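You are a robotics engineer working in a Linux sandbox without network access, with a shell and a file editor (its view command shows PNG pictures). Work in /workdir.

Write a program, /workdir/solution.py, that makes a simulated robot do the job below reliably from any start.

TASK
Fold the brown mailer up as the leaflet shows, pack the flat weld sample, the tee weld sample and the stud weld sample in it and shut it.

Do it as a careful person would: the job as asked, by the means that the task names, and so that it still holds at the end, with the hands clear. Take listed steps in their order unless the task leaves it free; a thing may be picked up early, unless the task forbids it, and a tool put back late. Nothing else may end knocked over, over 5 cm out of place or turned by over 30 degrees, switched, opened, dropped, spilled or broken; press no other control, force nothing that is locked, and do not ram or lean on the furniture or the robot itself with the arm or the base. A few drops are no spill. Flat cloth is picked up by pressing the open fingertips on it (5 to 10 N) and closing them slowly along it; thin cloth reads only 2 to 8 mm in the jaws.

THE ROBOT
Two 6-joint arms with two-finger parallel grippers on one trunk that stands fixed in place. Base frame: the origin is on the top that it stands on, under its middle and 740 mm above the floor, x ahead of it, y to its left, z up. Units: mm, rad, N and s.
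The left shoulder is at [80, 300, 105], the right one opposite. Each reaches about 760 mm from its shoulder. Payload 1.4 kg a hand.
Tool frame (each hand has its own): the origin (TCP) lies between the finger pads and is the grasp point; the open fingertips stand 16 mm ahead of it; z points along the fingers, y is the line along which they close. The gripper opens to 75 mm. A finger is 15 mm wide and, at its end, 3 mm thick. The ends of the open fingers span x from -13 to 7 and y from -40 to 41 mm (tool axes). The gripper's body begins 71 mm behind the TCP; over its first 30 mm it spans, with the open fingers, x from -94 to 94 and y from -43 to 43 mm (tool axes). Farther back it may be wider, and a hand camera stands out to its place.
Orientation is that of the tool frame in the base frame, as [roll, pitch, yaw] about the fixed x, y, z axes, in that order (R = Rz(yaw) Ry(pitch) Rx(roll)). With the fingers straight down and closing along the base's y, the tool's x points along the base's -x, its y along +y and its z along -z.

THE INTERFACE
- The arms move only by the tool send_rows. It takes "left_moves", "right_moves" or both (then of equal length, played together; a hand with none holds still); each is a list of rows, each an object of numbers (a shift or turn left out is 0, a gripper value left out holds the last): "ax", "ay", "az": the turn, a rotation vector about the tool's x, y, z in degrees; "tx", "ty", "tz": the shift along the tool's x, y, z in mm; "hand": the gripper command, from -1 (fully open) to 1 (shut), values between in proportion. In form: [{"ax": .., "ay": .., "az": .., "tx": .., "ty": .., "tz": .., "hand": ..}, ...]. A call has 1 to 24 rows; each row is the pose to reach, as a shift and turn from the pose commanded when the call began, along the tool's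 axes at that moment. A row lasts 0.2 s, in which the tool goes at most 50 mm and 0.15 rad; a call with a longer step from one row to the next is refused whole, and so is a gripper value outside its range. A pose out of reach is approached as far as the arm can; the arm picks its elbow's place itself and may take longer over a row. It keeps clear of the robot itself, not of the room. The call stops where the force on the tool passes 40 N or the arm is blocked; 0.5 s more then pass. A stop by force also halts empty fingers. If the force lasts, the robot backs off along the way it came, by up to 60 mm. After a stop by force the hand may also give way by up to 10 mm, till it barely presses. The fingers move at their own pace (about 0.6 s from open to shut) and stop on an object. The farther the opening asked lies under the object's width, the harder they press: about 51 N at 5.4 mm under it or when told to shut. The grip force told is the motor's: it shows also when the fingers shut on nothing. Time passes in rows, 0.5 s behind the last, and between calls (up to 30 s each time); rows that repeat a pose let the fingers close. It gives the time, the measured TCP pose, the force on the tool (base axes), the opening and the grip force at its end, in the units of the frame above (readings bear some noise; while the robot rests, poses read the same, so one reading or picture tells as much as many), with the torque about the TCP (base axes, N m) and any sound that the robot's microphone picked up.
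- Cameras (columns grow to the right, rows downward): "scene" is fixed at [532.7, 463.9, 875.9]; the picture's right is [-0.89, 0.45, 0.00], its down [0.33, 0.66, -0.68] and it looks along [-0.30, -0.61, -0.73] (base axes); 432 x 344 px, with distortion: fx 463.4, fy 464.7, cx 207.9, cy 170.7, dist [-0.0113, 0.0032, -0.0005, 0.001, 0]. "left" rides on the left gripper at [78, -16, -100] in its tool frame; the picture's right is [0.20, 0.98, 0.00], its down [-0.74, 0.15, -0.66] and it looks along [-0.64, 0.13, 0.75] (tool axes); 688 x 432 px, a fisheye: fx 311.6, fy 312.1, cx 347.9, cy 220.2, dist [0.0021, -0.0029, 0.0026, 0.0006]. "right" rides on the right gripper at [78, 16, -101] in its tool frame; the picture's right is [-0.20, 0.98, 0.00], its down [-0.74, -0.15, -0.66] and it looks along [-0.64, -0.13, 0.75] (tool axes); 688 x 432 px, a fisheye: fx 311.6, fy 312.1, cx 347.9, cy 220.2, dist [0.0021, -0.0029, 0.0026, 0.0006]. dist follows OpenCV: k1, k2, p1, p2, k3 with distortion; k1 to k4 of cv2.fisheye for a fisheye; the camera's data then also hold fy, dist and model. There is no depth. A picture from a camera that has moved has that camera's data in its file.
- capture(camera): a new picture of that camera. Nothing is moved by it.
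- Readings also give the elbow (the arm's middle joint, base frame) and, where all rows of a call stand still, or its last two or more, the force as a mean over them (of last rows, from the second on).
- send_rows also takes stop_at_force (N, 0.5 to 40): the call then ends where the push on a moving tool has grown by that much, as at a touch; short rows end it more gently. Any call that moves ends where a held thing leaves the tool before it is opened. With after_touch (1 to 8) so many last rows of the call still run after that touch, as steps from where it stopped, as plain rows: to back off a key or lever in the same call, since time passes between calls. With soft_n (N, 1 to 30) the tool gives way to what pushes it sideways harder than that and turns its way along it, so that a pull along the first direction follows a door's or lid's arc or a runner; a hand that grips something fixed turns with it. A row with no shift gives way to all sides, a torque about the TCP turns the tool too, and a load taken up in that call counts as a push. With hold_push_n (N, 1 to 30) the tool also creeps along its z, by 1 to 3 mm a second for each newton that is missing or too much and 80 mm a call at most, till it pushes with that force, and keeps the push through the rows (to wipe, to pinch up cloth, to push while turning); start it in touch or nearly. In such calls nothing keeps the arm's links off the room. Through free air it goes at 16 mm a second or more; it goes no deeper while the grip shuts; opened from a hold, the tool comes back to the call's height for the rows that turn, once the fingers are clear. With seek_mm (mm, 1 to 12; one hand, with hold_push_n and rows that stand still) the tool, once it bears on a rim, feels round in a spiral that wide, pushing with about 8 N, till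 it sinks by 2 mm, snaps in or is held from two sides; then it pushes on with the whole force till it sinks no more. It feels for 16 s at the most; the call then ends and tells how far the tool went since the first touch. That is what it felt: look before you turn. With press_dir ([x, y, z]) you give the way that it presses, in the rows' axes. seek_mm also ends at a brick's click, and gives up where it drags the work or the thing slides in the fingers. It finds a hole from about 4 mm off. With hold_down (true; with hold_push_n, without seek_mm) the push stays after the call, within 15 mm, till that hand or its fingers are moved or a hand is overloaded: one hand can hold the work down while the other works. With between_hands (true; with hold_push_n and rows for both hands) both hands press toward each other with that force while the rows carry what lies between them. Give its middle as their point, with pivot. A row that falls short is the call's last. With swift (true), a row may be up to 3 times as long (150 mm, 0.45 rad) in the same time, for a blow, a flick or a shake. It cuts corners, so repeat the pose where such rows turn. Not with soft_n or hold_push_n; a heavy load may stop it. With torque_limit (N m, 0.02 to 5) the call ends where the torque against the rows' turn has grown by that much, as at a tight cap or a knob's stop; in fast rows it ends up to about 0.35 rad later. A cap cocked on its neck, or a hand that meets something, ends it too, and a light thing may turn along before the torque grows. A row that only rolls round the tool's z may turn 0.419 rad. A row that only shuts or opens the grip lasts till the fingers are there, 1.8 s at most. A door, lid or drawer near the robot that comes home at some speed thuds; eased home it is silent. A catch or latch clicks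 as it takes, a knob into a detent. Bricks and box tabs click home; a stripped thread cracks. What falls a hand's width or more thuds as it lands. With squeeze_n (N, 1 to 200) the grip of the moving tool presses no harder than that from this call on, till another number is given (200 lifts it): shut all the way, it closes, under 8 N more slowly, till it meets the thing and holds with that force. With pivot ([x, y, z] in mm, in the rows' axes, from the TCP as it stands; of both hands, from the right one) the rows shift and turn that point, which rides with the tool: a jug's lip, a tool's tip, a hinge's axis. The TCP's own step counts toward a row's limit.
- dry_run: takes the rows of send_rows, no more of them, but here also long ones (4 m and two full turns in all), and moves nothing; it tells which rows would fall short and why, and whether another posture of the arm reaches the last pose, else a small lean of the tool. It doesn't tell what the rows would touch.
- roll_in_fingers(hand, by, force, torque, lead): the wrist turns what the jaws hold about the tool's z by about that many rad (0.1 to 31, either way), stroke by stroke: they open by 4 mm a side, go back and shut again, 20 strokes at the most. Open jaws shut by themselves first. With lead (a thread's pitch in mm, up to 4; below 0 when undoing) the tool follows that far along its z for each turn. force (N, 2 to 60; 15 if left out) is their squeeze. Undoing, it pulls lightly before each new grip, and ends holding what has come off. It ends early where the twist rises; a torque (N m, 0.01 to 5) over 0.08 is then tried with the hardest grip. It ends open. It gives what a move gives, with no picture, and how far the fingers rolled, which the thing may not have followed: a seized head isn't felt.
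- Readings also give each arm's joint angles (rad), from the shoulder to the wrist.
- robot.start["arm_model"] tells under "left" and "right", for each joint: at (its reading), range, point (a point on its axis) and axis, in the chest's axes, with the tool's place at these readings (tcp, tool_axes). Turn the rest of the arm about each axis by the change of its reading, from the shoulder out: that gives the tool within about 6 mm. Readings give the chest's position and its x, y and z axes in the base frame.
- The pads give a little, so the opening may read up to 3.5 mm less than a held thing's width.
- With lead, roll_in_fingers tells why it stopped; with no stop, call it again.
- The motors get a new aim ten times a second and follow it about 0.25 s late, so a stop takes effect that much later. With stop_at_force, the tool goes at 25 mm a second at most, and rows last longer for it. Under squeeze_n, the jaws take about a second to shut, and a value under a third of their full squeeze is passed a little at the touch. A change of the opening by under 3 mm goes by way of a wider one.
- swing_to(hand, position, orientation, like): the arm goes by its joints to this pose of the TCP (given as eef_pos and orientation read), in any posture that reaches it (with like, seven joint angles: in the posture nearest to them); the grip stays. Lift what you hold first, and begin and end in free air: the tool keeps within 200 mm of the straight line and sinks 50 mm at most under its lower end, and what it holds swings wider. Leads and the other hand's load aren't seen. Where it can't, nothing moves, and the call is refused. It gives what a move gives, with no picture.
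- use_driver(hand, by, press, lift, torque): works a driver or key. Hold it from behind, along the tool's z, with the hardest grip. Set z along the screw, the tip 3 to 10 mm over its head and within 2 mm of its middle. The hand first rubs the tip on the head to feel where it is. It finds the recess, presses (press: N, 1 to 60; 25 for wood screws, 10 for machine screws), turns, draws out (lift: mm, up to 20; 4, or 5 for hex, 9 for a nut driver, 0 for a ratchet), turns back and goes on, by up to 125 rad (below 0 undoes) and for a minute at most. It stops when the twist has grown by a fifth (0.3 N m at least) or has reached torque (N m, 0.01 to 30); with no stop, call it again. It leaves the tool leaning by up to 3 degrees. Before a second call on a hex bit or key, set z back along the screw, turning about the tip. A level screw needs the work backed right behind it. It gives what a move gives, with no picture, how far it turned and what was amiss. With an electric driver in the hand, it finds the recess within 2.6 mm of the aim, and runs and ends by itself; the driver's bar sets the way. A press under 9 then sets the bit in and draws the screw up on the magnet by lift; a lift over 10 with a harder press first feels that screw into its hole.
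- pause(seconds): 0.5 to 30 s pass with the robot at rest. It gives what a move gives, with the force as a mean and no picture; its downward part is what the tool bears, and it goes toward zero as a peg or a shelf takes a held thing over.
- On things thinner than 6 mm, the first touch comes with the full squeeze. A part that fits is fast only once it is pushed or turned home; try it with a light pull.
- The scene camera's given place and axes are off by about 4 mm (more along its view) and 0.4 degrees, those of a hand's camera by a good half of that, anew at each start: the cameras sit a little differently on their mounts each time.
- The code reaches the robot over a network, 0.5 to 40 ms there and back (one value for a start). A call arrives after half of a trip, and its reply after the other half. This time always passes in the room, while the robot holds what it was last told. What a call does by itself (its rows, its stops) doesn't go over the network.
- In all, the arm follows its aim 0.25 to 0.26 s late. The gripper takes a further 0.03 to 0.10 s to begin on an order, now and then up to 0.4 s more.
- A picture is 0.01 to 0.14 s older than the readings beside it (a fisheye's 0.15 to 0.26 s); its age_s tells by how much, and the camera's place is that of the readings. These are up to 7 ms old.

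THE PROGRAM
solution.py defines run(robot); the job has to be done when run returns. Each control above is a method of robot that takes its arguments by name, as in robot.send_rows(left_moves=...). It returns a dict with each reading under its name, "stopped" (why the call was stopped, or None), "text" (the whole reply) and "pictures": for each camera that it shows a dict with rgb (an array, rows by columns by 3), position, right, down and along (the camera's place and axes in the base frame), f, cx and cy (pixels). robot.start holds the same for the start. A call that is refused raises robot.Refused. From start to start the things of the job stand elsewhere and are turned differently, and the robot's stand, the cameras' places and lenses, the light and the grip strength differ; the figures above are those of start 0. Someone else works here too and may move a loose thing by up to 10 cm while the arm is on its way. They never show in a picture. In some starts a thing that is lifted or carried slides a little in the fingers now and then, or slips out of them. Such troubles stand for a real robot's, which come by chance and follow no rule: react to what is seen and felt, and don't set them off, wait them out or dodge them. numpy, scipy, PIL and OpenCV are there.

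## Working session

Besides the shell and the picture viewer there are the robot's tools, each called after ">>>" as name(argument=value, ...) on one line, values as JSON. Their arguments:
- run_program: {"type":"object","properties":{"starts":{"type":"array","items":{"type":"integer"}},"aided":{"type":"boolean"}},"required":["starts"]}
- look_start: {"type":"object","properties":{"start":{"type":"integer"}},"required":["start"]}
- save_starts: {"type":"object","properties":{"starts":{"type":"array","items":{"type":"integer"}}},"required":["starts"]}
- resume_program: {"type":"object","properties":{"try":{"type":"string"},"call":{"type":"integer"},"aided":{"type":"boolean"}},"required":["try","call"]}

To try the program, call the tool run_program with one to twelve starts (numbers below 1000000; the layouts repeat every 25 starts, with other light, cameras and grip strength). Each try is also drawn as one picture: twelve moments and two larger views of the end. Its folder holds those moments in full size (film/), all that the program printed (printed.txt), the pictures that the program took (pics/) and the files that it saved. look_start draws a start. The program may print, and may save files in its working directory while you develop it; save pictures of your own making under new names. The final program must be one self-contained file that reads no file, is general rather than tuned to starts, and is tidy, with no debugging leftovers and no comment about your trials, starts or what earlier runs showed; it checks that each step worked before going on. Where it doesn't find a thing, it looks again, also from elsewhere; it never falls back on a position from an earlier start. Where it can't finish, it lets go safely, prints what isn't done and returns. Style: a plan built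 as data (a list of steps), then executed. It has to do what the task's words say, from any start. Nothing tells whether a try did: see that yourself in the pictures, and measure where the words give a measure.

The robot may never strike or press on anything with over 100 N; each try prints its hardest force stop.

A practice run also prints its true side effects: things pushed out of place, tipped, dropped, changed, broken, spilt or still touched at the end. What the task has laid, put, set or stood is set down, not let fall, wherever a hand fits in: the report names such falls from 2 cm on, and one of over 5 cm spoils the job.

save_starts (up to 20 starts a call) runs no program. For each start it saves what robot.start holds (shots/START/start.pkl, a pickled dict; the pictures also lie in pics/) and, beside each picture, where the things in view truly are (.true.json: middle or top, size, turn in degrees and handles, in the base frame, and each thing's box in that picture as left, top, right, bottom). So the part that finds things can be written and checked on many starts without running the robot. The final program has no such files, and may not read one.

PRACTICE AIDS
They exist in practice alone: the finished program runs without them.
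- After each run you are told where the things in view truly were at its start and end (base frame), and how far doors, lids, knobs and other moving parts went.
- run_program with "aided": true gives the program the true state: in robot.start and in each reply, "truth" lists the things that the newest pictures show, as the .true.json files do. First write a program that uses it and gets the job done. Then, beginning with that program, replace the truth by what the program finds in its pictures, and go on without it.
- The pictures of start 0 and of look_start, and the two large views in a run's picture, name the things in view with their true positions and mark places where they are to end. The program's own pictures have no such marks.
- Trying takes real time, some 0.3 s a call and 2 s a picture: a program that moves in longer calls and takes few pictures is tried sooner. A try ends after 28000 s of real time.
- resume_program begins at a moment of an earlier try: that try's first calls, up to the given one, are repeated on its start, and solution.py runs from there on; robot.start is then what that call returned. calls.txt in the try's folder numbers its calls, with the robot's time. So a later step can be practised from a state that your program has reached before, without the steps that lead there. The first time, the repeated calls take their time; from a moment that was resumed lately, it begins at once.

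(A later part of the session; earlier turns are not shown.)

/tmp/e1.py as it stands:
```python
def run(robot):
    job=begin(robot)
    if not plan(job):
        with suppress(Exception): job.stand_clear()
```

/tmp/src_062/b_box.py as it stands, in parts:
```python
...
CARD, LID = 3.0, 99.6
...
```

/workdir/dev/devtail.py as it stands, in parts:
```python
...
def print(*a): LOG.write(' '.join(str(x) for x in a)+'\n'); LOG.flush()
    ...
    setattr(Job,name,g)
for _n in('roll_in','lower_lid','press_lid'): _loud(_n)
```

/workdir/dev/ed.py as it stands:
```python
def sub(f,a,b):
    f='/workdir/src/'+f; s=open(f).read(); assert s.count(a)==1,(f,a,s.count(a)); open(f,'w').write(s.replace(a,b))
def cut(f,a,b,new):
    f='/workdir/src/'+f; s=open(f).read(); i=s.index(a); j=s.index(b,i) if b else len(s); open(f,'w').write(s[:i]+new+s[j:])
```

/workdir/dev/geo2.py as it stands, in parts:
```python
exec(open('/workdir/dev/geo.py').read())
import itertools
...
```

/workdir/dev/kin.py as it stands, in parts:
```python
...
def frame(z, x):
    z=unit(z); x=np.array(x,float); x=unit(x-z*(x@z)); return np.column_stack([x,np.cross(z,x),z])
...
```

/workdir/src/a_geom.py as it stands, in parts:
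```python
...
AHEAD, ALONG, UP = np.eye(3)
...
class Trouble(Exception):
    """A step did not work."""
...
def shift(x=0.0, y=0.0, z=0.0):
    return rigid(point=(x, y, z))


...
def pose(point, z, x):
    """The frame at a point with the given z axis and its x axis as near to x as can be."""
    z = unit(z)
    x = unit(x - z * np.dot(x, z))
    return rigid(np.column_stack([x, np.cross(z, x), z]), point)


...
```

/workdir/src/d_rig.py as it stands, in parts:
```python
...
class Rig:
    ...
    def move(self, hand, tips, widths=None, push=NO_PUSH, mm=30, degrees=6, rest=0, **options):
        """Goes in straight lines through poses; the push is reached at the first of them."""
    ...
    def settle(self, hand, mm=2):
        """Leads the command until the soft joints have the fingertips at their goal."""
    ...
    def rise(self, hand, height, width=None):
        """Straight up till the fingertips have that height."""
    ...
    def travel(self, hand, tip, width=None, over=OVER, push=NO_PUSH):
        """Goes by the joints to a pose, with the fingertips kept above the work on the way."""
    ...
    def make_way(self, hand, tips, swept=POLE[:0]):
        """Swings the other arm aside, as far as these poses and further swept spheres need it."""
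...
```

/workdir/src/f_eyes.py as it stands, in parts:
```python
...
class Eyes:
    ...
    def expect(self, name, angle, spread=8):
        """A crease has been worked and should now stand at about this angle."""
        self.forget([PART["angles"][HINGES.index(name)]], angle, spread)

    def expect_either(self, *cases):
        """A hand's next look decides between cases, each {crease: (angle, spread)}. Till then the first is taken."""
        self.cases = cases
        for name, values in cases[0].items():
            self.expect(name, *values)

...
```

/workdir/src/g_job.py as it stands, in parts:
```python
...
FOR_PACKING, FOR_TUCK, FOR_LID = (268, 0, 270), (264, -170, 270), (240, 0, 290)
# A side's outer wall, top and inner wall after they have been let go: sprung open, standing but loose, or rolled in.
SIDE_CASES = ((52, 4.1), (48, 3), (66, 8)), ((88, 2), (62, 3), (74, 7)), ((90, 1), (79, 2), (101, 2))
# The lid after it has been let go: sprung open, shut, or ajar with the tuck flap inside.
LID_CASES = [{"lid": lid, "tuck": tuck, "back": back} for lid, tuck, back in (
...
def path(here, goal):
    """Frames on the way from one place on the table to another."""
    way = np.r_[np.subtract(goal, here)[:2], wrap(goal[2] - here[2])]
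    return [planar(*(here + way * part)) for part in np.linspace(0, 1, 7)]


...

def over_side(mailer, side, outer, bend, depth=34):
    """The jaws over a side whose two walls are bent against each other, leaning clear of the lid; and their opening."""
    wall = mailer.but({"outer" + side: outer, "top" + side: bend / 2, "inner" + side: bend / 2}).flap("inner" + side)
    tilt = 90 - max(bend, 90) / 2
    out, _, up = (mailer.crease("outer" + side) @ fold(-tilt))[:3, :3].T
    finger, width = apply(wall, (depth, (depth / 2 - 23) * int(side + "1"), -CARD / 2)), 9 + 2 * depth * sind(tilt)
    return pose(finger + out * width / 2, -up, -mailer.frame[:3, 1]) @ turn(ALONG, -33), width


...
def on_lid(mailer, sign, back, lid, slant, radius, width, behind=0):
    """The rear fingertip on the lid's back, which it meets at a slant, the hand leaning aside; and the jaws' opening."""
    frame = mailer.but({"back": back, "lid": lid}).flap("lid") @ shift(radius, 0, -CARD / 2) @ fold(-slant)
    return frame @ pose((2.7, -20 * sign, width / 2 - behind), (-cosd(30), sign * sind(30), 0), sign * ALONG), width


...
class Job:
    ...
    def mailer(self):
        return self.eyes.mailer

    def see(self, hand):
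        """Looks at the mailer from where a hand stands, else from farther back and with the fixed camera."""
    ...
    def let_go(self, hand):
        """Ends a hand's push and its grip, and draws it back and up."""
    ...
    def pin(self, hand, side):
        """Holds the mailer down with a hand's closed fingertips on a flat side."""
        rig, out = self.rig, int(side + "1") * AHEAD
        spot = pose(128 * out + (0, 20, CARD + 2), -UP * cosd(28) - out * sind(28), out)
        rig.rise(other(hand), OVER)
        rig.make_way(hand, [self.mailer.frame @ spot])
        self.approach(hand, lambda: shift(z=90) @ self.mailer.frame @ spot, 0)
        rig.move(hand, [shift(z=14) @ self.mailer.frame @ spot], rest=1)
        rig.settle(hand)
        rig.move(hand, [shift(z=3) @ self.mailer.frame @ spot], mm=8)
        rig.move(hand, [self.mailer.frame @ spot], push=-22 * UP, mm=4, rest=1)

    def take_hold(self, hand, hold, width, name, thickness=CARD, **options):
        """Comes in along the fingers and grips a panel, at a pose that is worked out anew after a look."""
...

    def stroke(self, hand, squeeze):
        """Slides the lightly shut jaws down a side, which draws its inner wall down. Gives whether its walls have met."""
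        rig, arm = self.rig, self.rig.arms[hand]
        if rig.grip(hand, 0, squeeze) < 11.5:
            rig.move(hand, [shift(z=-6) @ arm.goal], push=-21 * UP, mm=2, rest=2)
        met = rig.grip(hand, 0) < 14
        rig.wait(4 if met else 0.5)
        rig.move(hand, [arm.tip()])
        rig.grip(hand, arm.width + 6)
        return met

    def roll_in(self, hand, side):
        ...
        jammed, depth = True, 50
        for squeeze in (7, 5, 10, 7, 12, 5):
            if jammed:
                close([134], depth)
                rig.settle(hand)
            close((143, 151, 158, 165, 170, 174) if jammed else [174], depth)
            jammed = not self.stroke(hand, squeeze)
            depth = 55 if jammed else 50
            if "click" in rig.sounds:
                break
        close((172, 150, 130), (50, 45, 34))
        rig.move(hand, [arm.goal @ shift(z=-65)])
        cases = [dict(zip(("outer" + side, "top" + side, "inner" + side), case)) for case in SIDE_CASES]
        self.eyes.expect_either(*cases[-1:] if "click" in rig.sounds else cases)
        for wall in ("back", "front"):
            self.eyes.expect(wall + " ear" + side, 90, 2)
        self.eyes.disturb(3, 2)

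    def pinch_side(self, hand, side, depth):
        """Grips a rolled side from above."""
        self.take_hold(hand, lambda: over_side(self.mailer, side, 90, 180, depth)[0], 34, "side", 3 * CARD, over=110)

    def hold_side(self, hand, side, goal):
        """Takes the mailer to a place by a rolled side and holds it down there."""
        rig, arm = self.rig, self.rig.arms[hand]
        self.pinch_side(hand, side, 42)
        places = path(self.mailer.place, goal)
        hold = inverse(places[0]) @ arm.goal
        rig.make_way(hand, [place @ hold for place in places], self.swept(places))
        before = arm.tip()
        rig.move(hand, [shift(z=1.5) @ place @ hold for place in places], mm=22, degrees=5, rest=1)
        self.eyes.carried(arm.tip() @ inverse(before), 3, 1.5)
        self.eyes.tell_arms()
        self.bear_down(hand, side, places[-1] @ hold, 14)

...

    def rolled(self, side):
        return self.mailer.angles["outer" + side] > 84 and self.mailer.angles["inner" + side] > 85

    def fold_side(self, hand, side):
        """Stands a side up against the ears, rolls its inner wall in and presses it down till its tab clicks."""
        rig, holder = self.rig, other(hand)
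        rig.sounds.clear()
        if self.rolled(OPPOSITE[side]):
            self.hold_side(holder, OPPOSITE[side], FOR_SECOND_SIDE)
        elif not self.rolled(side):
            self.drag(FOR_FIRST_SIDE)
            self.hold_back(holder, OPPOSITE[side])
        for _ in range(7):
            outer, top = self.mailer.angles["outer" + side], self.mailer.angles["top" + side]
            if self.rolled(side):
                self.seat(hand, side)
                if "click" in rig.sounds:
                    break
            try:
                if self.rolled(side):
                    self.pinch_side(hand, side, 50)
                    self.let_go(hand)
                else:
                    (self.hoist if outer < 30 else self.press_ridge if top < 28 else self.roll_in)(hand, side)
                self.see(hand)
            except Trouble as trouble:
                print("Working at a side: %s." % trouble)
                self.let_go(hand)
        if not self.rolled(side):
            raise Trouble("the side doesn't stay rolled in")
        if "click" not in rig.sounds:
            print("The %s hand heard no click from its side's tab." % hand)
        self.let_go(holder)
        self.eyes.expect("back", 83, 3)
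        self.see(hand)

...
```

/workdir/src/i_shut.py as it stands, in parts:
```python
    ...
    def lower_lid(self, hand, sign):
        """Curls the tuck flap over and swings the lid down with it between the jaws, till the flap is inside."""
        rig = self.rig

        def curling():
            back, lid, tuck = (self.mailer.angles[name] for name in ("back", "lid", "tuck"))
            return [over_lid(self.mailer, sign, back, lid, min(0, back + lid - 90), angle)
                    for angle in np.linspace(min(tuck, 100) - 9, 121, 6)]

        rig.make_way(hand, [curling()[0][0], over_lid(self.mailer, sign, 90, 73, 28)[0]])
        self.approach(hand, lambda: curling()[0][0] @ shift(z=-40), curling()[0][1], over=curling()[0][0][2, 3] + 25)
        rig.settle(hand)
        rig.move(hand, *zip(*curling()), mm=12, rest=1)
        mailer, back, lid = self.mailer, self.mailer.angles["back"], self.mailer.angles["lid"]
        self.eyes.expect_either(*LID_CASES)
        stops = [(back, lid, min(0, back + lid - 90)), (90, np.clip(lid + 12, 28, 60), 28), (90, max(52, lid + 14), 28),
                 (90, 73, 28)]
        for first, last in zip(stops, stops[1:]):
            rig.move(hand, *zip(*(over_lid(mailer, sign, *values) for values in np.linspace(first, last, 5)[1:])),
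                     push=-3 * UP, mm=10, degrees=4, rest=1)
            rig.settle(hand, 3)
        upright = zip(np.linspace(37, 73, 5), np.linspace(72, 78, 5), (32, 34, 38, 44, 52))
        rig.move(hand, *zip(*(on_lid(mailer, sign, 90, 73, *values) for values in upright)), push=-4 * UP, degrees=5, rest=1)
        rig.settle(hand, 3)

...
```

View /tmp/m.png

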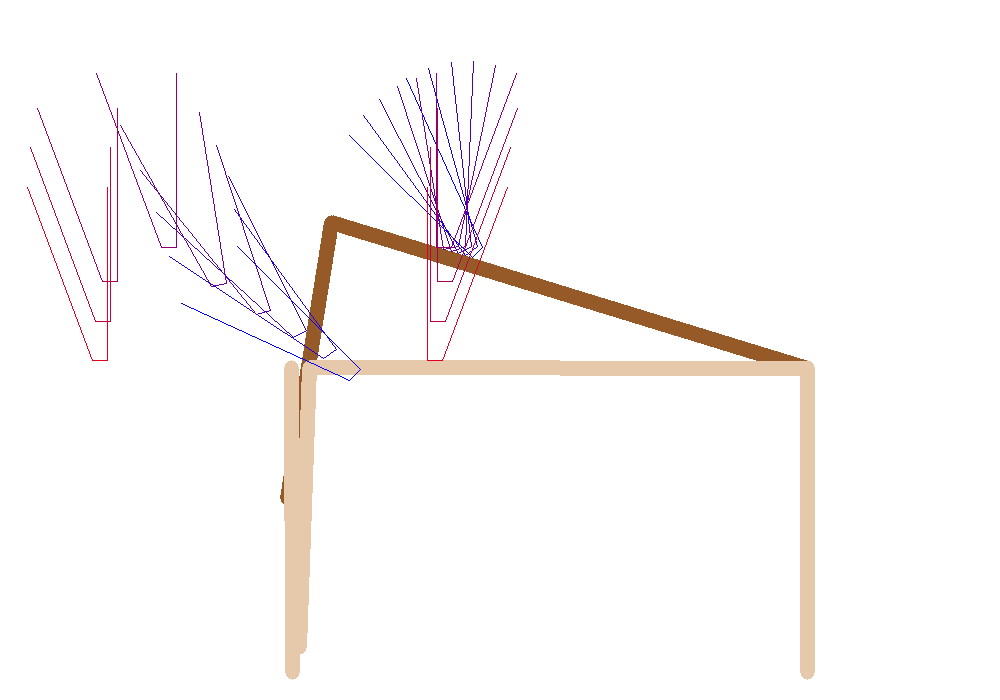

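```bash
cd /workdir; cat > /tmp/ed3.py <<'EOF'
import sys; sys.path.insert(0,'/workdir/dev')
from ed import *
sub('i_shut.py','on_lid(mailer, sign, 90, 73, *values) for values in upright','on_lid(mailer, sign, 90, 70, *values) for values in upright')
sub('i_shut.py','np.linspace(37, 73, 5), np.linspace(72, 78, 5)','np.linspace(36, 70, 5), np.linspace(72, 78, 5)')
cut('g_job.py','''        cases = [dict(zip(''','''        for wall in ("back", "front"):
            self.eyes.expect(wall + " ear"''','''        if "click" in rig.sounds:
            self.expect_side(side, ROLLED)
        else:
            rig.travel(hand, shift(z=45) @ mailer.frame @ on_side(side), 60, over=110)
            self.expect_side(side, SPRUNG, LOOSE, ROLLED)
''')
sub('g_job.py','''# A side's outer wall, top and inner wall after they have been let go: sprung open, standing but loose, or rolled in.
SIDE_CASES = ((52, 4.1), (48, 3), (66, 8)), ((88, 2), (62, 3), (74, 7)), ((90, 1), (79, 2), (101, 2))
''','''# The (angle, spread) of a side's outer wall, top and inner wall after they have been let go.
SPRUNG, LOOSE = ((52, 4.1), (48, 3), (66, 8)), ((88, 2), (62, 3), (72, 6))
ROLLED, SEATED = ((90, 1), (80, 2), (100, 2)), ((90, 1), (91, 2), (88, 2))
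''')
sub('g_job.py','''def over_side(''','''def on_side(side):
    """The closed fingertips on top of a rolled side, in the mailer's frame."""
    out = int(side + "1") * AHEAD
    return pose(82 * out + (0, -8, 63), 0.03 * out - UP, -out)


def over_side(''')
sub('g_job.py','''    def stroke(''','''    def expect_side(self, side, *cases):
        self.eyes.expect_either(*(dict(zip(("outer" + side, "top" + side, "inner" + side), case)) for case in cases))

    def stroke(''')
cut('g_job.py','''    def pinch_side''','''    def hold_side''','')
sub('g_job.py','''        self.pinch_side(hand, side, 42)
''','''        self.take_hold(hand, lambda: over_side(self.mailer, side, 90, 180, 42)[0], 34, "side", 3 * CARD, over=110)
''')
cut('g_job.py','''        rig, out = self.rig, int(side + "1") * AHEAD
        spot = pose(82''','''    def rolled(''','''        rig, spot = self.rig, self.mailer.frame @ on_side(side)
        rig.make_way(hand, [spot])
        rig.travel(hand, shift(z=20) @ spot, 0, over=110)
        rig.settle(hand)
        rig.move(hand, [shift(z=4) @ spot], mm=8)
        for force in (10, 18, 26):
            rig.move(hand, [spot], push=-force * UP, mm=2, rest=2)
        rig.rise(hand, 108, 60)
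        self.expect_side(side, *[SEATED] if "click" in rig.sounds else [SPRUNG, LOOSE, SEATED])

''')
cut('g_job.py','''        for _ in range(7):
            outer, top''','''        if "click" not in rig.sounds:
            print("The''','''        for _ in range(8):
            outer, top, seating = self.mailer.angles["outer" + side], self.mailer.angles["top" + side], self.rolled(side)
            stage = self.seat if seating else self.hoist if outer < 30 else self.press_ridge if top < 28 else self.roll_in
            try:
                stage(hand, side)
                self.see(hand)
            except Trouble as trouble:
                print("Working at a side: %s." % trouble)
                self.let_go(hand)
            if seating and self.rolled(side):
                break
        else:
            raise Trouble("the side doesn't stay rolled in")
''')
EOF
python3 /tmp/ed3.py; sed -i "s/withw('roll_in',9); withw('pinch_side',9)/withw('roll_in',9); withw('hold_side',9)/; s/^def seat(s,\*a): .*/def seat(s,*a): s.rig.sounds.append('click'); _seat(s,*a)/" dev/fake2; sed -i "s/for _n in('roll_in','lower_lid','press_lid')/for _n in('roll_in','lower_lid','press_lid')/" dev/devtail.py; dev/mk2 < /tmp/e1.py; (dev/fake2 11 > /tmp/f11.txt 2>&1 &) ; dev/fake2 3 2>&1 | tail -30; sleep 8; head -14 /tmp/f11.txt
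```

```text
6 1 aim the right hand t=11 pics=5 {'gap': 221, 'pole': 16, 'table': 112, 'short': 0}
12 2 aim the left hand t=27 pics=9 {'gap': 167, 'pole': 22, 'table': 112, 'short': 0}
28 3 clear the flat sample away t=50 pics=9 {'gap': 208, 'pole': 120, 'table': 35, 'short': 0}
43 4 clear the tee sample away t=74 pics=9 {'gap': 245, 'pole': 63, 'table': 38, 'short': 0}
58 5 clear the stud sample away t=102 pics=9 {'gap': 308, 'pole': 23, 'table': 36, 'short': 0}
91 6 raise the front wall t=166 pics=13 {'gap': 97, 'pole': 42, 'table': -5, 'short': 0}
91 7 square the front wall t=166 pics=13 {'gap': 999, 'pole': 999, 'table': 999, 'short': 0}
124 8 raise the first side's edge t=219 pics=18 {'gap': 134, 'pole': 86, 'table': -13, 'short': 0}
147 9 raise the second side's edge t=256 pics=21 {'gap': 55, 'pole': 85, 'table': -13, 'short': 0}
184 10 fold the first back ear t=328 pics=25 {'gap': 67, 'pole': 36, 'table': -30, 'short': 0}
220 11 fold the second back ear t=401 pics=29 {'gap': 65, 'pole': 53, 'table': -17, 'short': 0}
240 12 fold the first front ear t=447 pics=32 {'gap': 29, 'pole': 117, 'table': 21, 'short': 0}
258 13 fold the second front ear t=486 pics=35 {'gap': 29, 'pole': 145, 'table': 21, 'short': 0}
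# route l 14 rows margin 0, 0.0s
# route l 1 rows margin 0, 0.0s
372 14 fold the back wall and one side t=674 pics=46 {'gap': 23, 'pole': 34, 'table': 11, 'short': 0}
# route r 14 rows margin 7, 0.2s
466 15 fold the other side t=833 pics=53 {'gap': 13, 'pole': 43, 'table': 12, 'short': 0}
495 16 pack the flat sample t=882 pics=57 {'gap': 14, 'pole': 90, 'table': 32, 'short': 0}
511 17 pack the tee sample t=909 pics=59 {'gap': 155, 'pole': 106, 'table': 38, 'short': 0}
527 18 pack the stud sample t=938 pics=61 {'gap': 98, 'pole': 126, 'table': 36, 'short': 0}
# route r 14 rows margin 3, 0.2s
548 19 fold the tuck flap t=989 pics=65 {'gap': 112, 'pole': 128, 'table': 53, 'short': 0}
# route r 15 rows margin 1, 0.4s
569 20 fold the first wing t=1037 pics=68 {'gap': 35, 'pole': 136, 'table': 66, 'short': 0}
# route l 28 rows margin 1, 0.5s
592 21 fold the second wing t=1087 pics=71 {'gap': 34, 'pole': 101, 'table': 66, 'short': 0}
# route r 27 rows margin 1, 0.4s
627 22 shut the lid t=1180 pics=76 {'gap': 90, 'pole': 87, 'table': 60, 'short': 0}
632 23 take the hands away t=1186 pics=76 {'gap': 289, 'pole': 169, 'table': 121, 'short': 0}
```

```bash
cd /workdir; cp -r src /tmp/src_063
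```

```text
(no output)
```

>>> run_program(starts=[2,3,4,6,8,9,10,11,13,14,18,24], aided=true)

```text
start 2: the program ran to its end; ended at 1961 s after 1132 calls; force stops 1, the hardest at 40 N; side effects: none; picture: runs/063_start2/film.png
truly, at the start (base frame, mm): brown mailer middle [173.0, -106.0, 2.0], turned 110.0 degrees; flat weld sample middle [211.0, 122.0, 9.0], turned 7.0 degrees; brown mailer inside top [169.0, -107.0, 3.0], turned 110.0 degrees; tee weld sample middle [225.0, 212.0, 9.0], turned -174.0 degrees; stud weld sample middle [87.0, 85.0, 13.0], turned 52.0 degrees; brown mailer left inner wall middle [236.0, -281.0, 2.0], turned to -0.0 degrees (shut 90.0, open 0.0); brown mailer left front ear middle [285.0, -179.0, 2.0], turned to -0.0 degrees (shut 90.0, open 0.0); brown mailer left wall top middle [225.0, -250.0, 2.0], turned to -0.0 degrees (shut 90.0, open 0.0); brown mailer left outer wall middle [213.0, -218.0, 2.0], turned to -0.0 degrees (shut 90.0, open 0.0); brown mailer front wall middle [249.0, -78.0, 2.0], turned to -0.0 degrees (shut 90.0, open 0.0); brown mailer left back ear middle [134.0, -235.0, 2.0], turned to 0.0 degrees (shut 90.0, open 0.0); brown mailer right front ear middle [212.0, 23.0, 2.0], turned to -0.0 degrees (shut 90.0, open 0.0); brown mailer back wall middle [95.0, -134.0, 2.0], turned to 0.0 degrees (shut 90.0, open 0.0); brown mailer left lid wing middle [54.0, -255.0, 2.0], turned to 0.0 degrees (shut 90.0, open 0.0); brown mailer right inner wall middle [109.0, 69.0, 2.0], turned to -0.0 degrees (shut 90.0, open 0.0); brown mailer right outer wall middle [132.0, 6.0, 2.0], turned to -0.0 degrees (shut 90.0, open 0.0)
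truly, at the end (base frame, mm): brown mailer middle [273.0, -34.0, 2.0], turned -58.0 degrees; flat weld sample middle [224.0, -410.0, 9.0], turned -125.0 degrees; brown mailer inside top [276.0, -32.0, 3.0], turned -58.0 degrees; tee weld sample middle [140.0, -513.0, 9.0], turned -74.0 degrees; stud weld sample middle [274.0, 319.0, 11.0], turned 94.0 degrees; brown mailer right wall top middle [339.0, -141.0, 53.0], turned to 36.0 degrees (shut 90.0, open 0.0); brown mailer right inner wall middle [324.0, -117.0, 66.0], turned to 72.9 degrees (shut 90.0, open 0.0); brown mailer right outer wall middle [329.0, -125.0, 26.0], turned to 52.0 degrees (shut 90.0, open 0.0); brown mailer right front ear middle [292.0, -122.0, 31.0], turned to 89.0 degrees (shut 90.0, open 0.0); brown mailer left lid wing middle [274.0, 83.0, 112.0], turned to 0.5 degrees (shut 90.0, open 0.0); brown mailer right lid wing middle [378.0, -85.0, 112.0], turned to -0.1 degrees (shut 90.0, open 0.0); brown mailer right back ear middle [345.0, -90.0, 33.0], turned to 88.0 degrees (shut 90.0, open 0.0); brown mailer front wall middle [228.0, -62.0, 32.0], turned to 88.0 degrees (shut 90.0, open 0.0); brown mailer left wall top middle [228.0, 38.0, 62.0], turned to 92.4 degrees (shut 90.0, open 0.0); brown mailer left outer wall middle [226.0, 41.0, 32.0], turned to 89.5 degrees (shut 90.0, open 0.0); brown mailer tuck flap middle [333.0, 3.0, 188.0], turned to 0.0 degrees (shut 90.0, open 0.0)
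truly, parts that move: brown mailer left inner wall turns from 90 (shut) to 0 (open) degrees: -0 at the start, -0.1 to 110.1 on the way, 86.9 at the end; brown mailer left front ear turns from 90 (shut) to 0 (open) degrees: -0 at the start, -27.5 to 153.1 on the way, 89.4 at the end; brown mailer left wall top turns from 90 (shut) to 0 (open) degrees: -0 at the start, -1.9 to 94.1 on the way, 92.4 at the end; brown mailer left outer wall turns from 90 (shut) to 0 (open) degrees: -0 at the start, -8.4 to 90.5 on the way, 89.5 at the end; brown mailer front wall turns from 90 (shut) to 0 (open) degrees: -0 at the start, -0 to 147.9 on the way, 88 at the end; brown mailer left back ear turns from 90 (shut) to 0 (open) degrees: 0 at the start, 0 to 151.2 on the way, 89.5 at the end; brown mailer right front ear turns from 90 (shut) to 0 (open) degrees: -0 at the start, -27.5 to 152.4 on the way, 89 at the end; brown mailer back wall turns from 90 (shut) to 0 (open) degrees: 0 at the start, -0.3 to 91.4 on the way, 84.2 at the end

start 3: the program ran to its end; ended at 602 s after 381 calls; force stops 0; side effects: none; picture: runs/063_start3/film.png
truly, at the start (base frame, mm): brown mailer middle [223.0, -50.0, 2.0], turned 75.0 degrees; flat weld sample middle [326.0, 233.0, 9.0], turned 83.0 degrees; brown mailer inside top [219.0, -49.0, 3.0], turned 75.0 degrees; tee weld sample middle [134.0, 122.0, 9.0], turned -169.0 degrees; stud weld sample middle [-3.0, 135.0, 11.0], turned 159.0 degrees; brown mailer left front ear middle [274.0, -174.0, 2.0], turned to -0.0 degrees (shut 90.0, open 0.0); brown mailer right inner wall middle [271.0, 130.0, 2.0], turned to -0.0 degrees (shut 90.0, open 0.0); brown mailer right wall top middle [262.0, 98.0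, 2.0], turned to -0.0 degrees (shut 90.0, open 0.0); brown mailer left inner wall middle [176.0, -229.0, 2.0], turned to -0.0 degrees (shut 90.0, open 0.0); brown mailer left wall top middle [184.0, -198.0, 2.0], turned to -0.0 degrees (shut 90.0, open 0.0); brown mailer left outer wall middle [193.0, -165.0, 2.0], turned to -0.0 degrees (shut 90.0, open 0.0); brown mailer front wall middle [302.0, -71.0, 2.0], turned to 0.0 degrees (shut 90.0, open 0.0); brown mailer right front ear middle [328.0, 34.0, 2.0], turned to -0.0 degrees (shut 90.0, open 0.0); brown mailer right outer wall middle [253.0, 65.0, 2.0], turned to -0.0 degrees (shut 90.0, open 0.0); brown mailer right back ear middle [173.0, 75.0, 2.0], turned to 0.0 degrees (shut 90.0, open 0.0); brown mailer left back ear middle [118.0, -133.0, 2.0], turned to 0.0 degrees (shut 90.0, open 0.0)
truly, at the end (base frame, mm): brown mailer middle [223.0, -50.0, 2.0], turned 75.0 degrees; flat weld sample middle [112.0, 490.0, 9.0], turned -15.0 degrees; brown mailer inside top [219.0, -49.0, 3.0], turned 75.0 degrees; tee weld sample middle [319.0, -392.0, 9.0], turned 70.0 degrees; stud weld sample middle [-35.0, 221.0, 11.0], turned 152.0 degrees; brown mailer left front ear middle [274.0, -174.0, 2.0], turned to 0.0 degrees (shut 90.0, open 0.0); brown mailer left inner wall middle [176.0, -229.0, 2.0], turned to 0.0 degrees (shut 90.0, open 0.0); brown mailer left wall top middle [184.0, -198.0, 2.0], turned to 0.0 degrees (shut 90.0, open 0.0); brown mailer left outer wall middle [193.0, -165.0, 2.0], turned to 0.0 degrees (shut 90.0, open 0.0); brown mailer right inner wall middle [271.0, 130.0, 2.0], turned to -0.0 degrees (shut 90.0, open 0.0); brown mailer right wall top middle [262.0, 98.0, 2.0], turned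 to -0.0 degrees (shut 90.0, open 0.0); brown mailer front wall middle [302.0, -71.0, 2.0], turned to 0.0 degrees (shut 90.0, open 0.0); brown mailer right outer wall middle [254.0, 65.0, 2.0], turned to 0.0 degrees (shut 90.0, open 0.0); brown mailer left back ear middle [118.0, -133.0, 2.0], turned to 0.0 degrees (shut 90.0, open 0.0); brown mailer right back ear middle [173.0, 75.0, 2.0], turned to 0.0 degrees (shut 90.0, open 0.0); brown mailer right front ear middle [329.0, 34.0, 2.0], turned to 0.0 degrees (shut 90.0, open 0.0)
truly, parts that move: brown mailer left front ear turns from 90 (shut) to 0 (open) degrees: -0 at the start, -0 to -0 on the way, 0 at the end; brown mailer right inner wall turns from 90 (shut) to 0 (open) degrees: -0 at the start, -0 to -0 on the way, -0 at the end; brown mailer right wall top turns from 90 (shut) to 0 (open) degrees: -0 at the start, -0 to -0 on the way, -0 at the end; brown mailer left inner wall turns from 90 (shut) to 0 (open) degrees: -0 at the start, -0 to -0 on the way, 0 at the end; brown mailer left wall top turns from 90 (shut) to 0 (open) degrees: -0 at the start, -0 to -0 on the way, 0 at the end; brown mailer left outer wall turns from 90 (shut) to 0 (open) degrees: -0 at the start, -0 to -0 on the way, 0 at the end; brown mailer front wall turns from 90 (shut) to 0 (open) degrees: 0 at the start, 0 to 0 on the way, 0 at the end; brown mailer right front ear turns from 90 (shut) to 0 (open) degrees: -0 at the start, -0 to -0 on the way, 0 at the end

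start 4: the program ran to its end; ended at 1498 s after 850 calls; force stops 1, the hardest at 40 N; side effects: none; picture: runs/063_start4/film.png
truly, at the start (base frame, mm): brown mailer middle [256.0, -234.0, 2.0], turned 125.0 degrees; flat weld sample middle [335.0, 131.0, 9.0], turned -151.0 degrees; brown mailer inside top [253.0, -237.0, 3.0], turned 125.0 degrees; tee weld sample middle [156.0, 86.0, 9.0], turned 74.0 degrees; stud weld sample middle [115.0, -10.0, 11.0], turned -178.0 degrees; brown mailer left front ear middle [383.0, -277.0, 2.0], turned to -0.0 degrees (shut 90.0, open 0.0); brown mailer left outer wall middle [324.0, -332.0, 2.0], turned to -0.0 degrees (shut 90.0, open 0.0); brown mailer left wall top middle [343.0, -360.0, 2.0], turned to -0.0 degrees (shut 90.0, open 0.0); brown mailer left inner wall middle [361.0, -387.0, 2.0], turned to -0.0 degrees (shut 90.0, open 0.0); brown mailer front wall middle [323.0, -188.0, 2.0], turned to 0.0 degrees (shut 90.0, open 0.0); brown mailer left back ear middle [251.0, -369.0, 2.0], turned to 0.0 degrees (shut 90.0, open 0.0); brown mailer back wall middle [188.0, -281.0, 2.0], turned to -0.0 degrees (shut 90.0, open 0.0); brown mailer right front ear middle [261.0, -100.0, 2.0], turned to -0.0 degrees (shut 90.0, open 0.0); brown mailer left lid wing middle [179.0, -408.0, 2.0], turned to 0.0 degrees (shut 90.0, open 0.0); brown mailer right outer wall middle [188.0, -136.0, 2.0], turned to -0.0 degrees (shut 90.0, open 0.0); brown mailer lid middle [122.0, -327.0, 2.0], turned to -0.0 degrees (shut 90.0, open 0.0)
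truly, at the end (base frame, mm): brown mailer middle [236.0, -4.0, 1.0], turned -74.0 degrees; flat weld sample middle [267.0, -8.0, 12.0], turned -76.0 degrees; brown mailer inside top [240.0, -3.0, 3.0], turned -74.0 degrees; tee weld sample middle [231.0, -48.0, 12.0], turned -165.0 degrees; stud weld sample middle [217.0, 14.0, 13.0], turned -75.0 degrees; brown mailer right wall top middle [259.0, -86.0, 62.0], turned to 90.0 degrees (shut 90.0, open 0.0); brown mailer right outer wall middle [260.0, -89.0, 32.0], turned to 89.5 degrees (shut 90.0, open 0.0); brown mailer right inner wall middle [258.0, -82.0, 33.0], turned to 89.3 degrees (shut 90.0, open 0.0); brown mailer left back ear middle [240.0, 86.0, 30.0], turned to 89.5 degrees (shut 90.0, open 0.0); brown mailer left wall top middle [213.0, 78.0, 62.0], turned to 90.2 degrees (shut 90.0, open 0.0); brown mailer left outer wall middle [212.0, 82.0, 32.0], turned to 89.5 degrees (shut 90.0, open 0.0); brown mailer left inner wall middle [214.0, 75.0, 33.0], turned to 89.2 degrees (shut 90.0, open 0.0); brown mailer left lid wing middle [215.0, 69.0, 42.0], turned to 93.7 degrees (shut 90.0, open 0.0); brown mailer back wall middle [285.0, 10.0, 32.0], turned to 91.2 degrees (shut 90.0, open 0.0); brown mailer lid middle [237.0, -4.0, 64.0], turned to 86.5 degrees (shut 90.0, open 0.0); brown mailer tuck flap middle [189.0, -17.0, 40.0], turned to 92.8 degrees (shut 90.0, open 0.0)
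truly, parts that move: brown mailer left front ear turns from 90 (shut) to 0 (open) degrees: -0 at the start, -23.8 to 152.2 on the way, 89.4 at the end; brown mailer left outer wall turns from 90 (shut) to 0 (open) degrees: -0 at the start, -0.2 to 90.5 on the way, 89.5 at the end; brown mailer left wall top turns from 90 (shut) to 0 (open) degrees: -0 at the start, -2.1 to 94.8 on the way, 90.2 at the end; brown mailer left inner wall turns from 90 (shut) to 0 (open) degrees: -0 at the start, -0.1 to 110 on the way, 89.2 at the end; brown mailer front wall turns from 90 (shut) to 0 (open) degrees: 0 at the start, 0 to 146.7 on the way, 88 at the end; brown mailer left back ear turns from 90 (shut) to 0 (open) degrees: 0 at the start, 0 to 150.6 on the way, 89.5 at the end; brown mailer back wall turns from 90 (shut) to 0 (open) degrees: -0 at the start, -0.2 to 91.3 on the way, 91.2 at the end; brown mailer right front ear turns from 90 (shut) to 0 (open) degrees: -0 at the start, -23.8 to 152.7 on the way, 89.4 at the end

start 6: the program ran to its end; ended at 1379 s after 791 calls; force stops 0; side effects: none; picture: runs/063_start6/film.png
truly, at the start (base frame, mm): brown mailer middle [192.0, 105.0, 2.0], turned 65.0 degrees; flat weld sample middle [175.0, 482.0, 9.0], turned -148.0 degrees; brown mailer inside top [188.0, 107.0, 3.0], turned 65.0 degrees; tee weld sample middle [56.0, 541.0, 9.0], turned 172.0 degrees; stud weld sample middle [185.0, 382.0, 11.0], turned 3.0 degrees; brown mailer right inner wall middle [271.0, 273.0, 2.0], turned to -0.0 degrees (shut 90.0, open 0.0); brown mailer right wall top middle [257.0, 243.0, 2.0], turned to -0.0 degrees (shut 90.0, open 0.0); brown mailer right front ear middle [310.0, 168.0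, 2.0], turned to -0.0 degrees (shut 90.0, open 0.0); brown mailer right outer wall middle [242.0, 213.0, 2.0], turned to -0.0 degrees (shut 90.0, open 0.0); brown mailer right back ear middle [164.0, 236.0, 2.0], turned to 0.0 degrees (shut 90.0, open 0.0); brown mailer front wall middle [266.0, 70.0, 2.0], turned to 0.0 degrees (shut 90.0, open 0.0); brown mailer right lid wing middle [87.0, 264.0, 2.0], turned to 0.0 degrees (shut 90.0, open 0.0); brown mailer back wall middle [117.0, 140.0, 2.0], turned to -0.0 degrees (shut 90.0, open 0.0); brown mailer left front ear middle [219.0, -27.0, 2.0], turned to -0.0 degrees (shut 90.0, open 0.0); brown mailer left inner wall middle [113.0, -63.0, 2.0], turned to -0.0 degrees (shut 90.0, open 0.0); brown mailer lid middle [45.0, 174.0, 2.0], turned to -0.0 degrees (shut 90.0, open 0.0)
truly, at the end (base frame, mm): brown mailer middle [233.0, -7.0, 1.0], turned -79.0 degrees; flat weld sample middle [259.0, 8.0, 12.0], turned 101.0 degrees; brown mailer inside top [237.0, -6.0, 3.0], turned -79.0 degrees; tee weld sample middle [207.0, 27.0, 12.0], turned 11.0 degrees; stud weld sample middle [220.0, -34.0, 13.0], turned 101.0 degrees; brown mailer right wall top middle [250.0, -91.0, 62.0], turned to 89.9 degrees (shut 90.0, open 0.0); brown mailer right outer wall middle [250.0, -94.0, 32.0], turned to 89.5 degrees (shut 90.0, open 0.0); brown mailer right inner wall middle [249.0, -87.0, 33.0], turned to 89.4 degrees (shut 90.0, open 0.0); brown mailer left back ear middle [247.0, 82.0, 32.0], turned to 89.4 degrees (shut 90.0, open 0.0); brown mailer left wall top middle [217.0, 77.0, 62.0], turned to 89.9 degrees (shut 90.0, open 0.0); brown mailer left outer wall middle [217.0, 80.0, 32.0], turned to 89.5 degrees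 (shut 90.0, open 0.0); brown mailer left lid wing middle [224.0, 69.0, 39.0], turned to 92.7 degrees (shut 90.0, open 0.0); brown mailer lid middle [238.0, -6.0, 62.0], turned to 93.9 degrees (shut 90.0, open 0.0); brown mailer back wall middle [286.0, 3.0, 32.0], turned to 87.0 degrees (shut 90.0, open 0.0); brown mailer tuck flap middle [188.0, -16.0, 34.0], turned to 85.2 degrees (shut 90.0, open 0.0); brown mailer front wall middle [182.0, -17.0, 32.0], turned to 88.7 degrees (shut 90.0, open 0.0)
truly, parts that move: brown mailer right inner wall turns from 90 (shut) to 0 (open) degrees: -0 at the start, -0.1 to 109.8 on the way, 89.4 at the end; brown mailer right wall top turns from 90 (shut) to 0 (open) degrees: -0 at the start, -2.9 to 91.9 on the way, 89.9 at the end; brown mailer right front ear turns from 90 (shut) to 0 (open) degrees: -0 at the start, -27.8 to 152.4 on the way, 89.4 at the end; brown mailer right outer wall turns from 90 (shut) to 0 (open) degrees: -0 at the start, -0.2 to 90.9 on the way, 89.5 at the end; brown mailer right back ear turns from 90 (shut) to 0 (open) degrees: 0 at the start, 0 to 150.5 on the way, 89.4 at the end; brown mailer front wall turns from 90 (shut) to 0 (open) degrees: 0 at the start, 0 to 148.2 on the way, 88.7 at the end; brown mailer right lid wing turns from 90 (shut) to 0 (open) degrees: 0 at the start, 0 to 156.1 on the way, 93.4 at the end; brown mailer back wall turns from 90 (shut) to 0 (open) degrees: -0 at the start, -0.2 to 92.7 on the way, 87 at the end

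start 8: the program ran to its end; ended at 1666 s after 953 calls; force stops 0; side effects: none; picture: runs/063_start8/film.png
truly, at the start (base frame, mm): brown mailer middle [158.0, -103.0, 2.0], turned 103.0 degrees; flat weld sample middle [208.0, 213.0, 9.0], turned 12.0 degrees; brown mailer inside top [154.0, -104.0, 3.0], turned 103.0 degrees; tee weld sample middle [271.0, 70.0, 9.0], turned -25.0 degrees; stud weld sample middle [81.0, 132.0, 11.0], turned 152.0 degrees; brown mailer left front ear middle [261.0, -189.0, 2.0], turned to -0.0 degrees (shut 90.0, open 0.0); brown mailer left inner wall middle [201.0, -284.0, 2.0], turned to -0.0 degrees (shut 90.0, open 0.0); brown mailer left wall top middle [193.0, -252.0, 2.0], turned to -0.0 degrees (shut 90.0, open 0.0); brown mailer left outer wall middle [186.0, -219.0, 2.0], turned to -0.0 degrees (shut 90.0, open 0.0); brown mailer front wall middle [237.0, -84.0, 2.0], turned to -0.0 degrees (shut 90.0, open 0.0); brown mailer left back ear middle [104.0, -226.0, 2.0], turned to 0.0 degrees (shut 90.0, open 0.0); brown mailer right front ear middle [211.0, 20.0, 2.0], turned to -0.0 degrees (shut 90.0, open 0.0); brown mailer back wall middle [78.0, -122.0, 2.0], turned to -0.0 degrees (shut 90.0, open 0.0); brown mailer left lid wing middle [23.0, -237.0, 2.0], turned to 0.0 degrees (shut 90.0, open 0.0); brown mailer right outer wall middle [130.0, 13.0, 2.0], turned to -0.0 degrees (shut 90.0, open 0.0); brown mailer lid middle [0.0, -141.0, 2.0], turned to -0.0 degrees (shut 90.0, open 0.0)
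truly, at the end (base frame, mm): brown mailer middle [230.0, -6.0, 1.0], turned -79.0 degrees; flat weld sample middle [255.0, 11.0, 12.0], turned 100.0 degrees; brown mailer inside top [234.0, -5.0, 3.0], turned -79.0 degrees; tee weld sample middle [221.0, -49.0, 12.0], turned -169.0 degrees; stud weld sample middle [208.0, 13.0, 13.0], turned 100.0 degrees; brown mailer right wall top middle [247.0, -89.0, 62.0], turned to 90.8 degrees (shut 90.0, open 0.0); brown mailer right outer wall middle [247.0, -93.0, 32.0], turned to 89.5 degrees (shut 90.0, open 0.0); brown mailer right inner wall middle [246.0, -86.0, 33.0], turned to 88.6 degrees (shut 90.0, open 0.0); brown mailer left back ear middle [242.0, 83.0, 31.0], turned to 89.4 degrees (shut 90.0, open 0.0); brown mailer left wall top middle [213.0, 78.0, 62.0], turned to 90.5 degrees (shut 90.0, open 0.0); brown mailer left outer wall middle [212.0, 81.0, 32.0], turned to 89.5 degrees (shut 90.0, open 0.0); brown mailer left lid wing middle [218.0, 71.0, 38.0], turned to 89.0 degrees (shut 90.0, open 0.0); brown mailer left inner wall middle [214.0, 74.0, 33.0], turned to 88.8 degrees (shut 90.0, open 0.0); brown mailer lid middle [232.0, -5.0, 60.0], turned to 93.8 degrees (shut 90.0, open 0.0); brown mailer back wall middle [281.0, 4.0, 32.0], turned to 88.9 degrees (shut 90.0, open 0.0); brown mailer tuck flap middle [183.0, -15.0, 31.0], turned to 85.5 degrees (shut 90.0, open 0.0)
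truly, parts that move: brown mailer left front ear turns from 90 (shut) to 0 (open) degrees: -0 at the start, -27.8 to 152.5 on the way, 89.4 at the end; brown mailer left inner wall turns from 90 (shut) to 0 (open) degrees: -0 at the start, -0.1 to 111.8 on the way, 88.8 at the end; brown mailer left wall top turns from 90 (shut) to 0 (open) degrees: -0 at the start, -2.8 to 94.1 on the way, 90.5 at the end; brown mailer left outer wall turns from 90 (shut) to 0 (open) degrees: -0 at the start, -4.1 to 90.5 on the way, 89.5 at the end; brown mailer front wall turns from 90 (shut) to 0 (open) degrees: -0 at the start, -0 to 148.1 on the way, 89.6 at the end; brown mailer left back ear turns from 90 (shut) to 0 (open) degrees: 0 at the start, 0 to 149.5 on the way, 89.4 at the end; brown mailer right front ear turns from 90 (shut) to 0 (open) degrees: -0 at the start, -27.8 to 151.9 on the way, 89.4 at the end; brown mailer back wall turns from 90 (shut) to 0 (open) degrees: -0 at the start, -0.2 to 92.7 on the way, 88.9 at the end

start 9: the program ran to its end; ended at 1712 s after 955 calls; force stops 0; side effects: none; picture: runs/063_start9/film.png
truly, at the start (base frame, mm): brown mailer middle [243.0, -164.0, 2.0], turned -3.0 degrees; flat weld sample middle [37.0, 149.0, 9.0], turned -155.0 degrees; brown mailer inside top [243.0, -160.0, 3.0], turned -3.0 degrees; tee weld sample middle [329.0, 241.0, 9.0], turned 5.0 degrees; stud weld sample middle [361.0, 51.0, 11.0], turned 167.0 degrees; brown mailer right front ear middle [347.0, -249.0, 2.0], turned to -0.0 degrees (shut 90.0, open 0.0); brown mailer right wall top middle [396.0, -171.0, 2.0], turned to -0.0 degrees (shut 90.0, open 0.0); brown mailer right inner wall middle [429.0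, -172.0, 2.0], turned to -0.0 degrees (shut 90.0, open 0.0); brown mailer right outer wall middle [362.0, -169.0, 2.0], turned to -0.0 degrees (shut 90.0, open 0.0); brown mailer front wall middle [239.0, -245.0, 2.0], turned to 0.0 degrees (shut 90.0, open 0.0); brown mailer right back ear middle [354.0, -88.0, 2.0], turned to 0.0 degrees (shut 90.0, open 0.0); brown mailer back wall middle [247.0, -82.0, 2.0], turned to -0.0 degrees (shut 90.0, open 0.0); brown mailer tuck flap middle [254.0, 75.0, 2.0], turned to -0.0 degrees (shut 90.0, open 0.0); brown mailer left front ear middle [132.0, -239.0, 2.0], turned to -0.0 degrees (shut 90.0, open 0.0); brown mailer right lid wing middle [350.0, -6.0, 2.0], turned to 0.0 degrees (shut 90.0, open 0.0); brown mailer left outer wall middle [124.0, -158.0, 2.0], turned to -0.0 degrees (shut 90.0, open 0.0)
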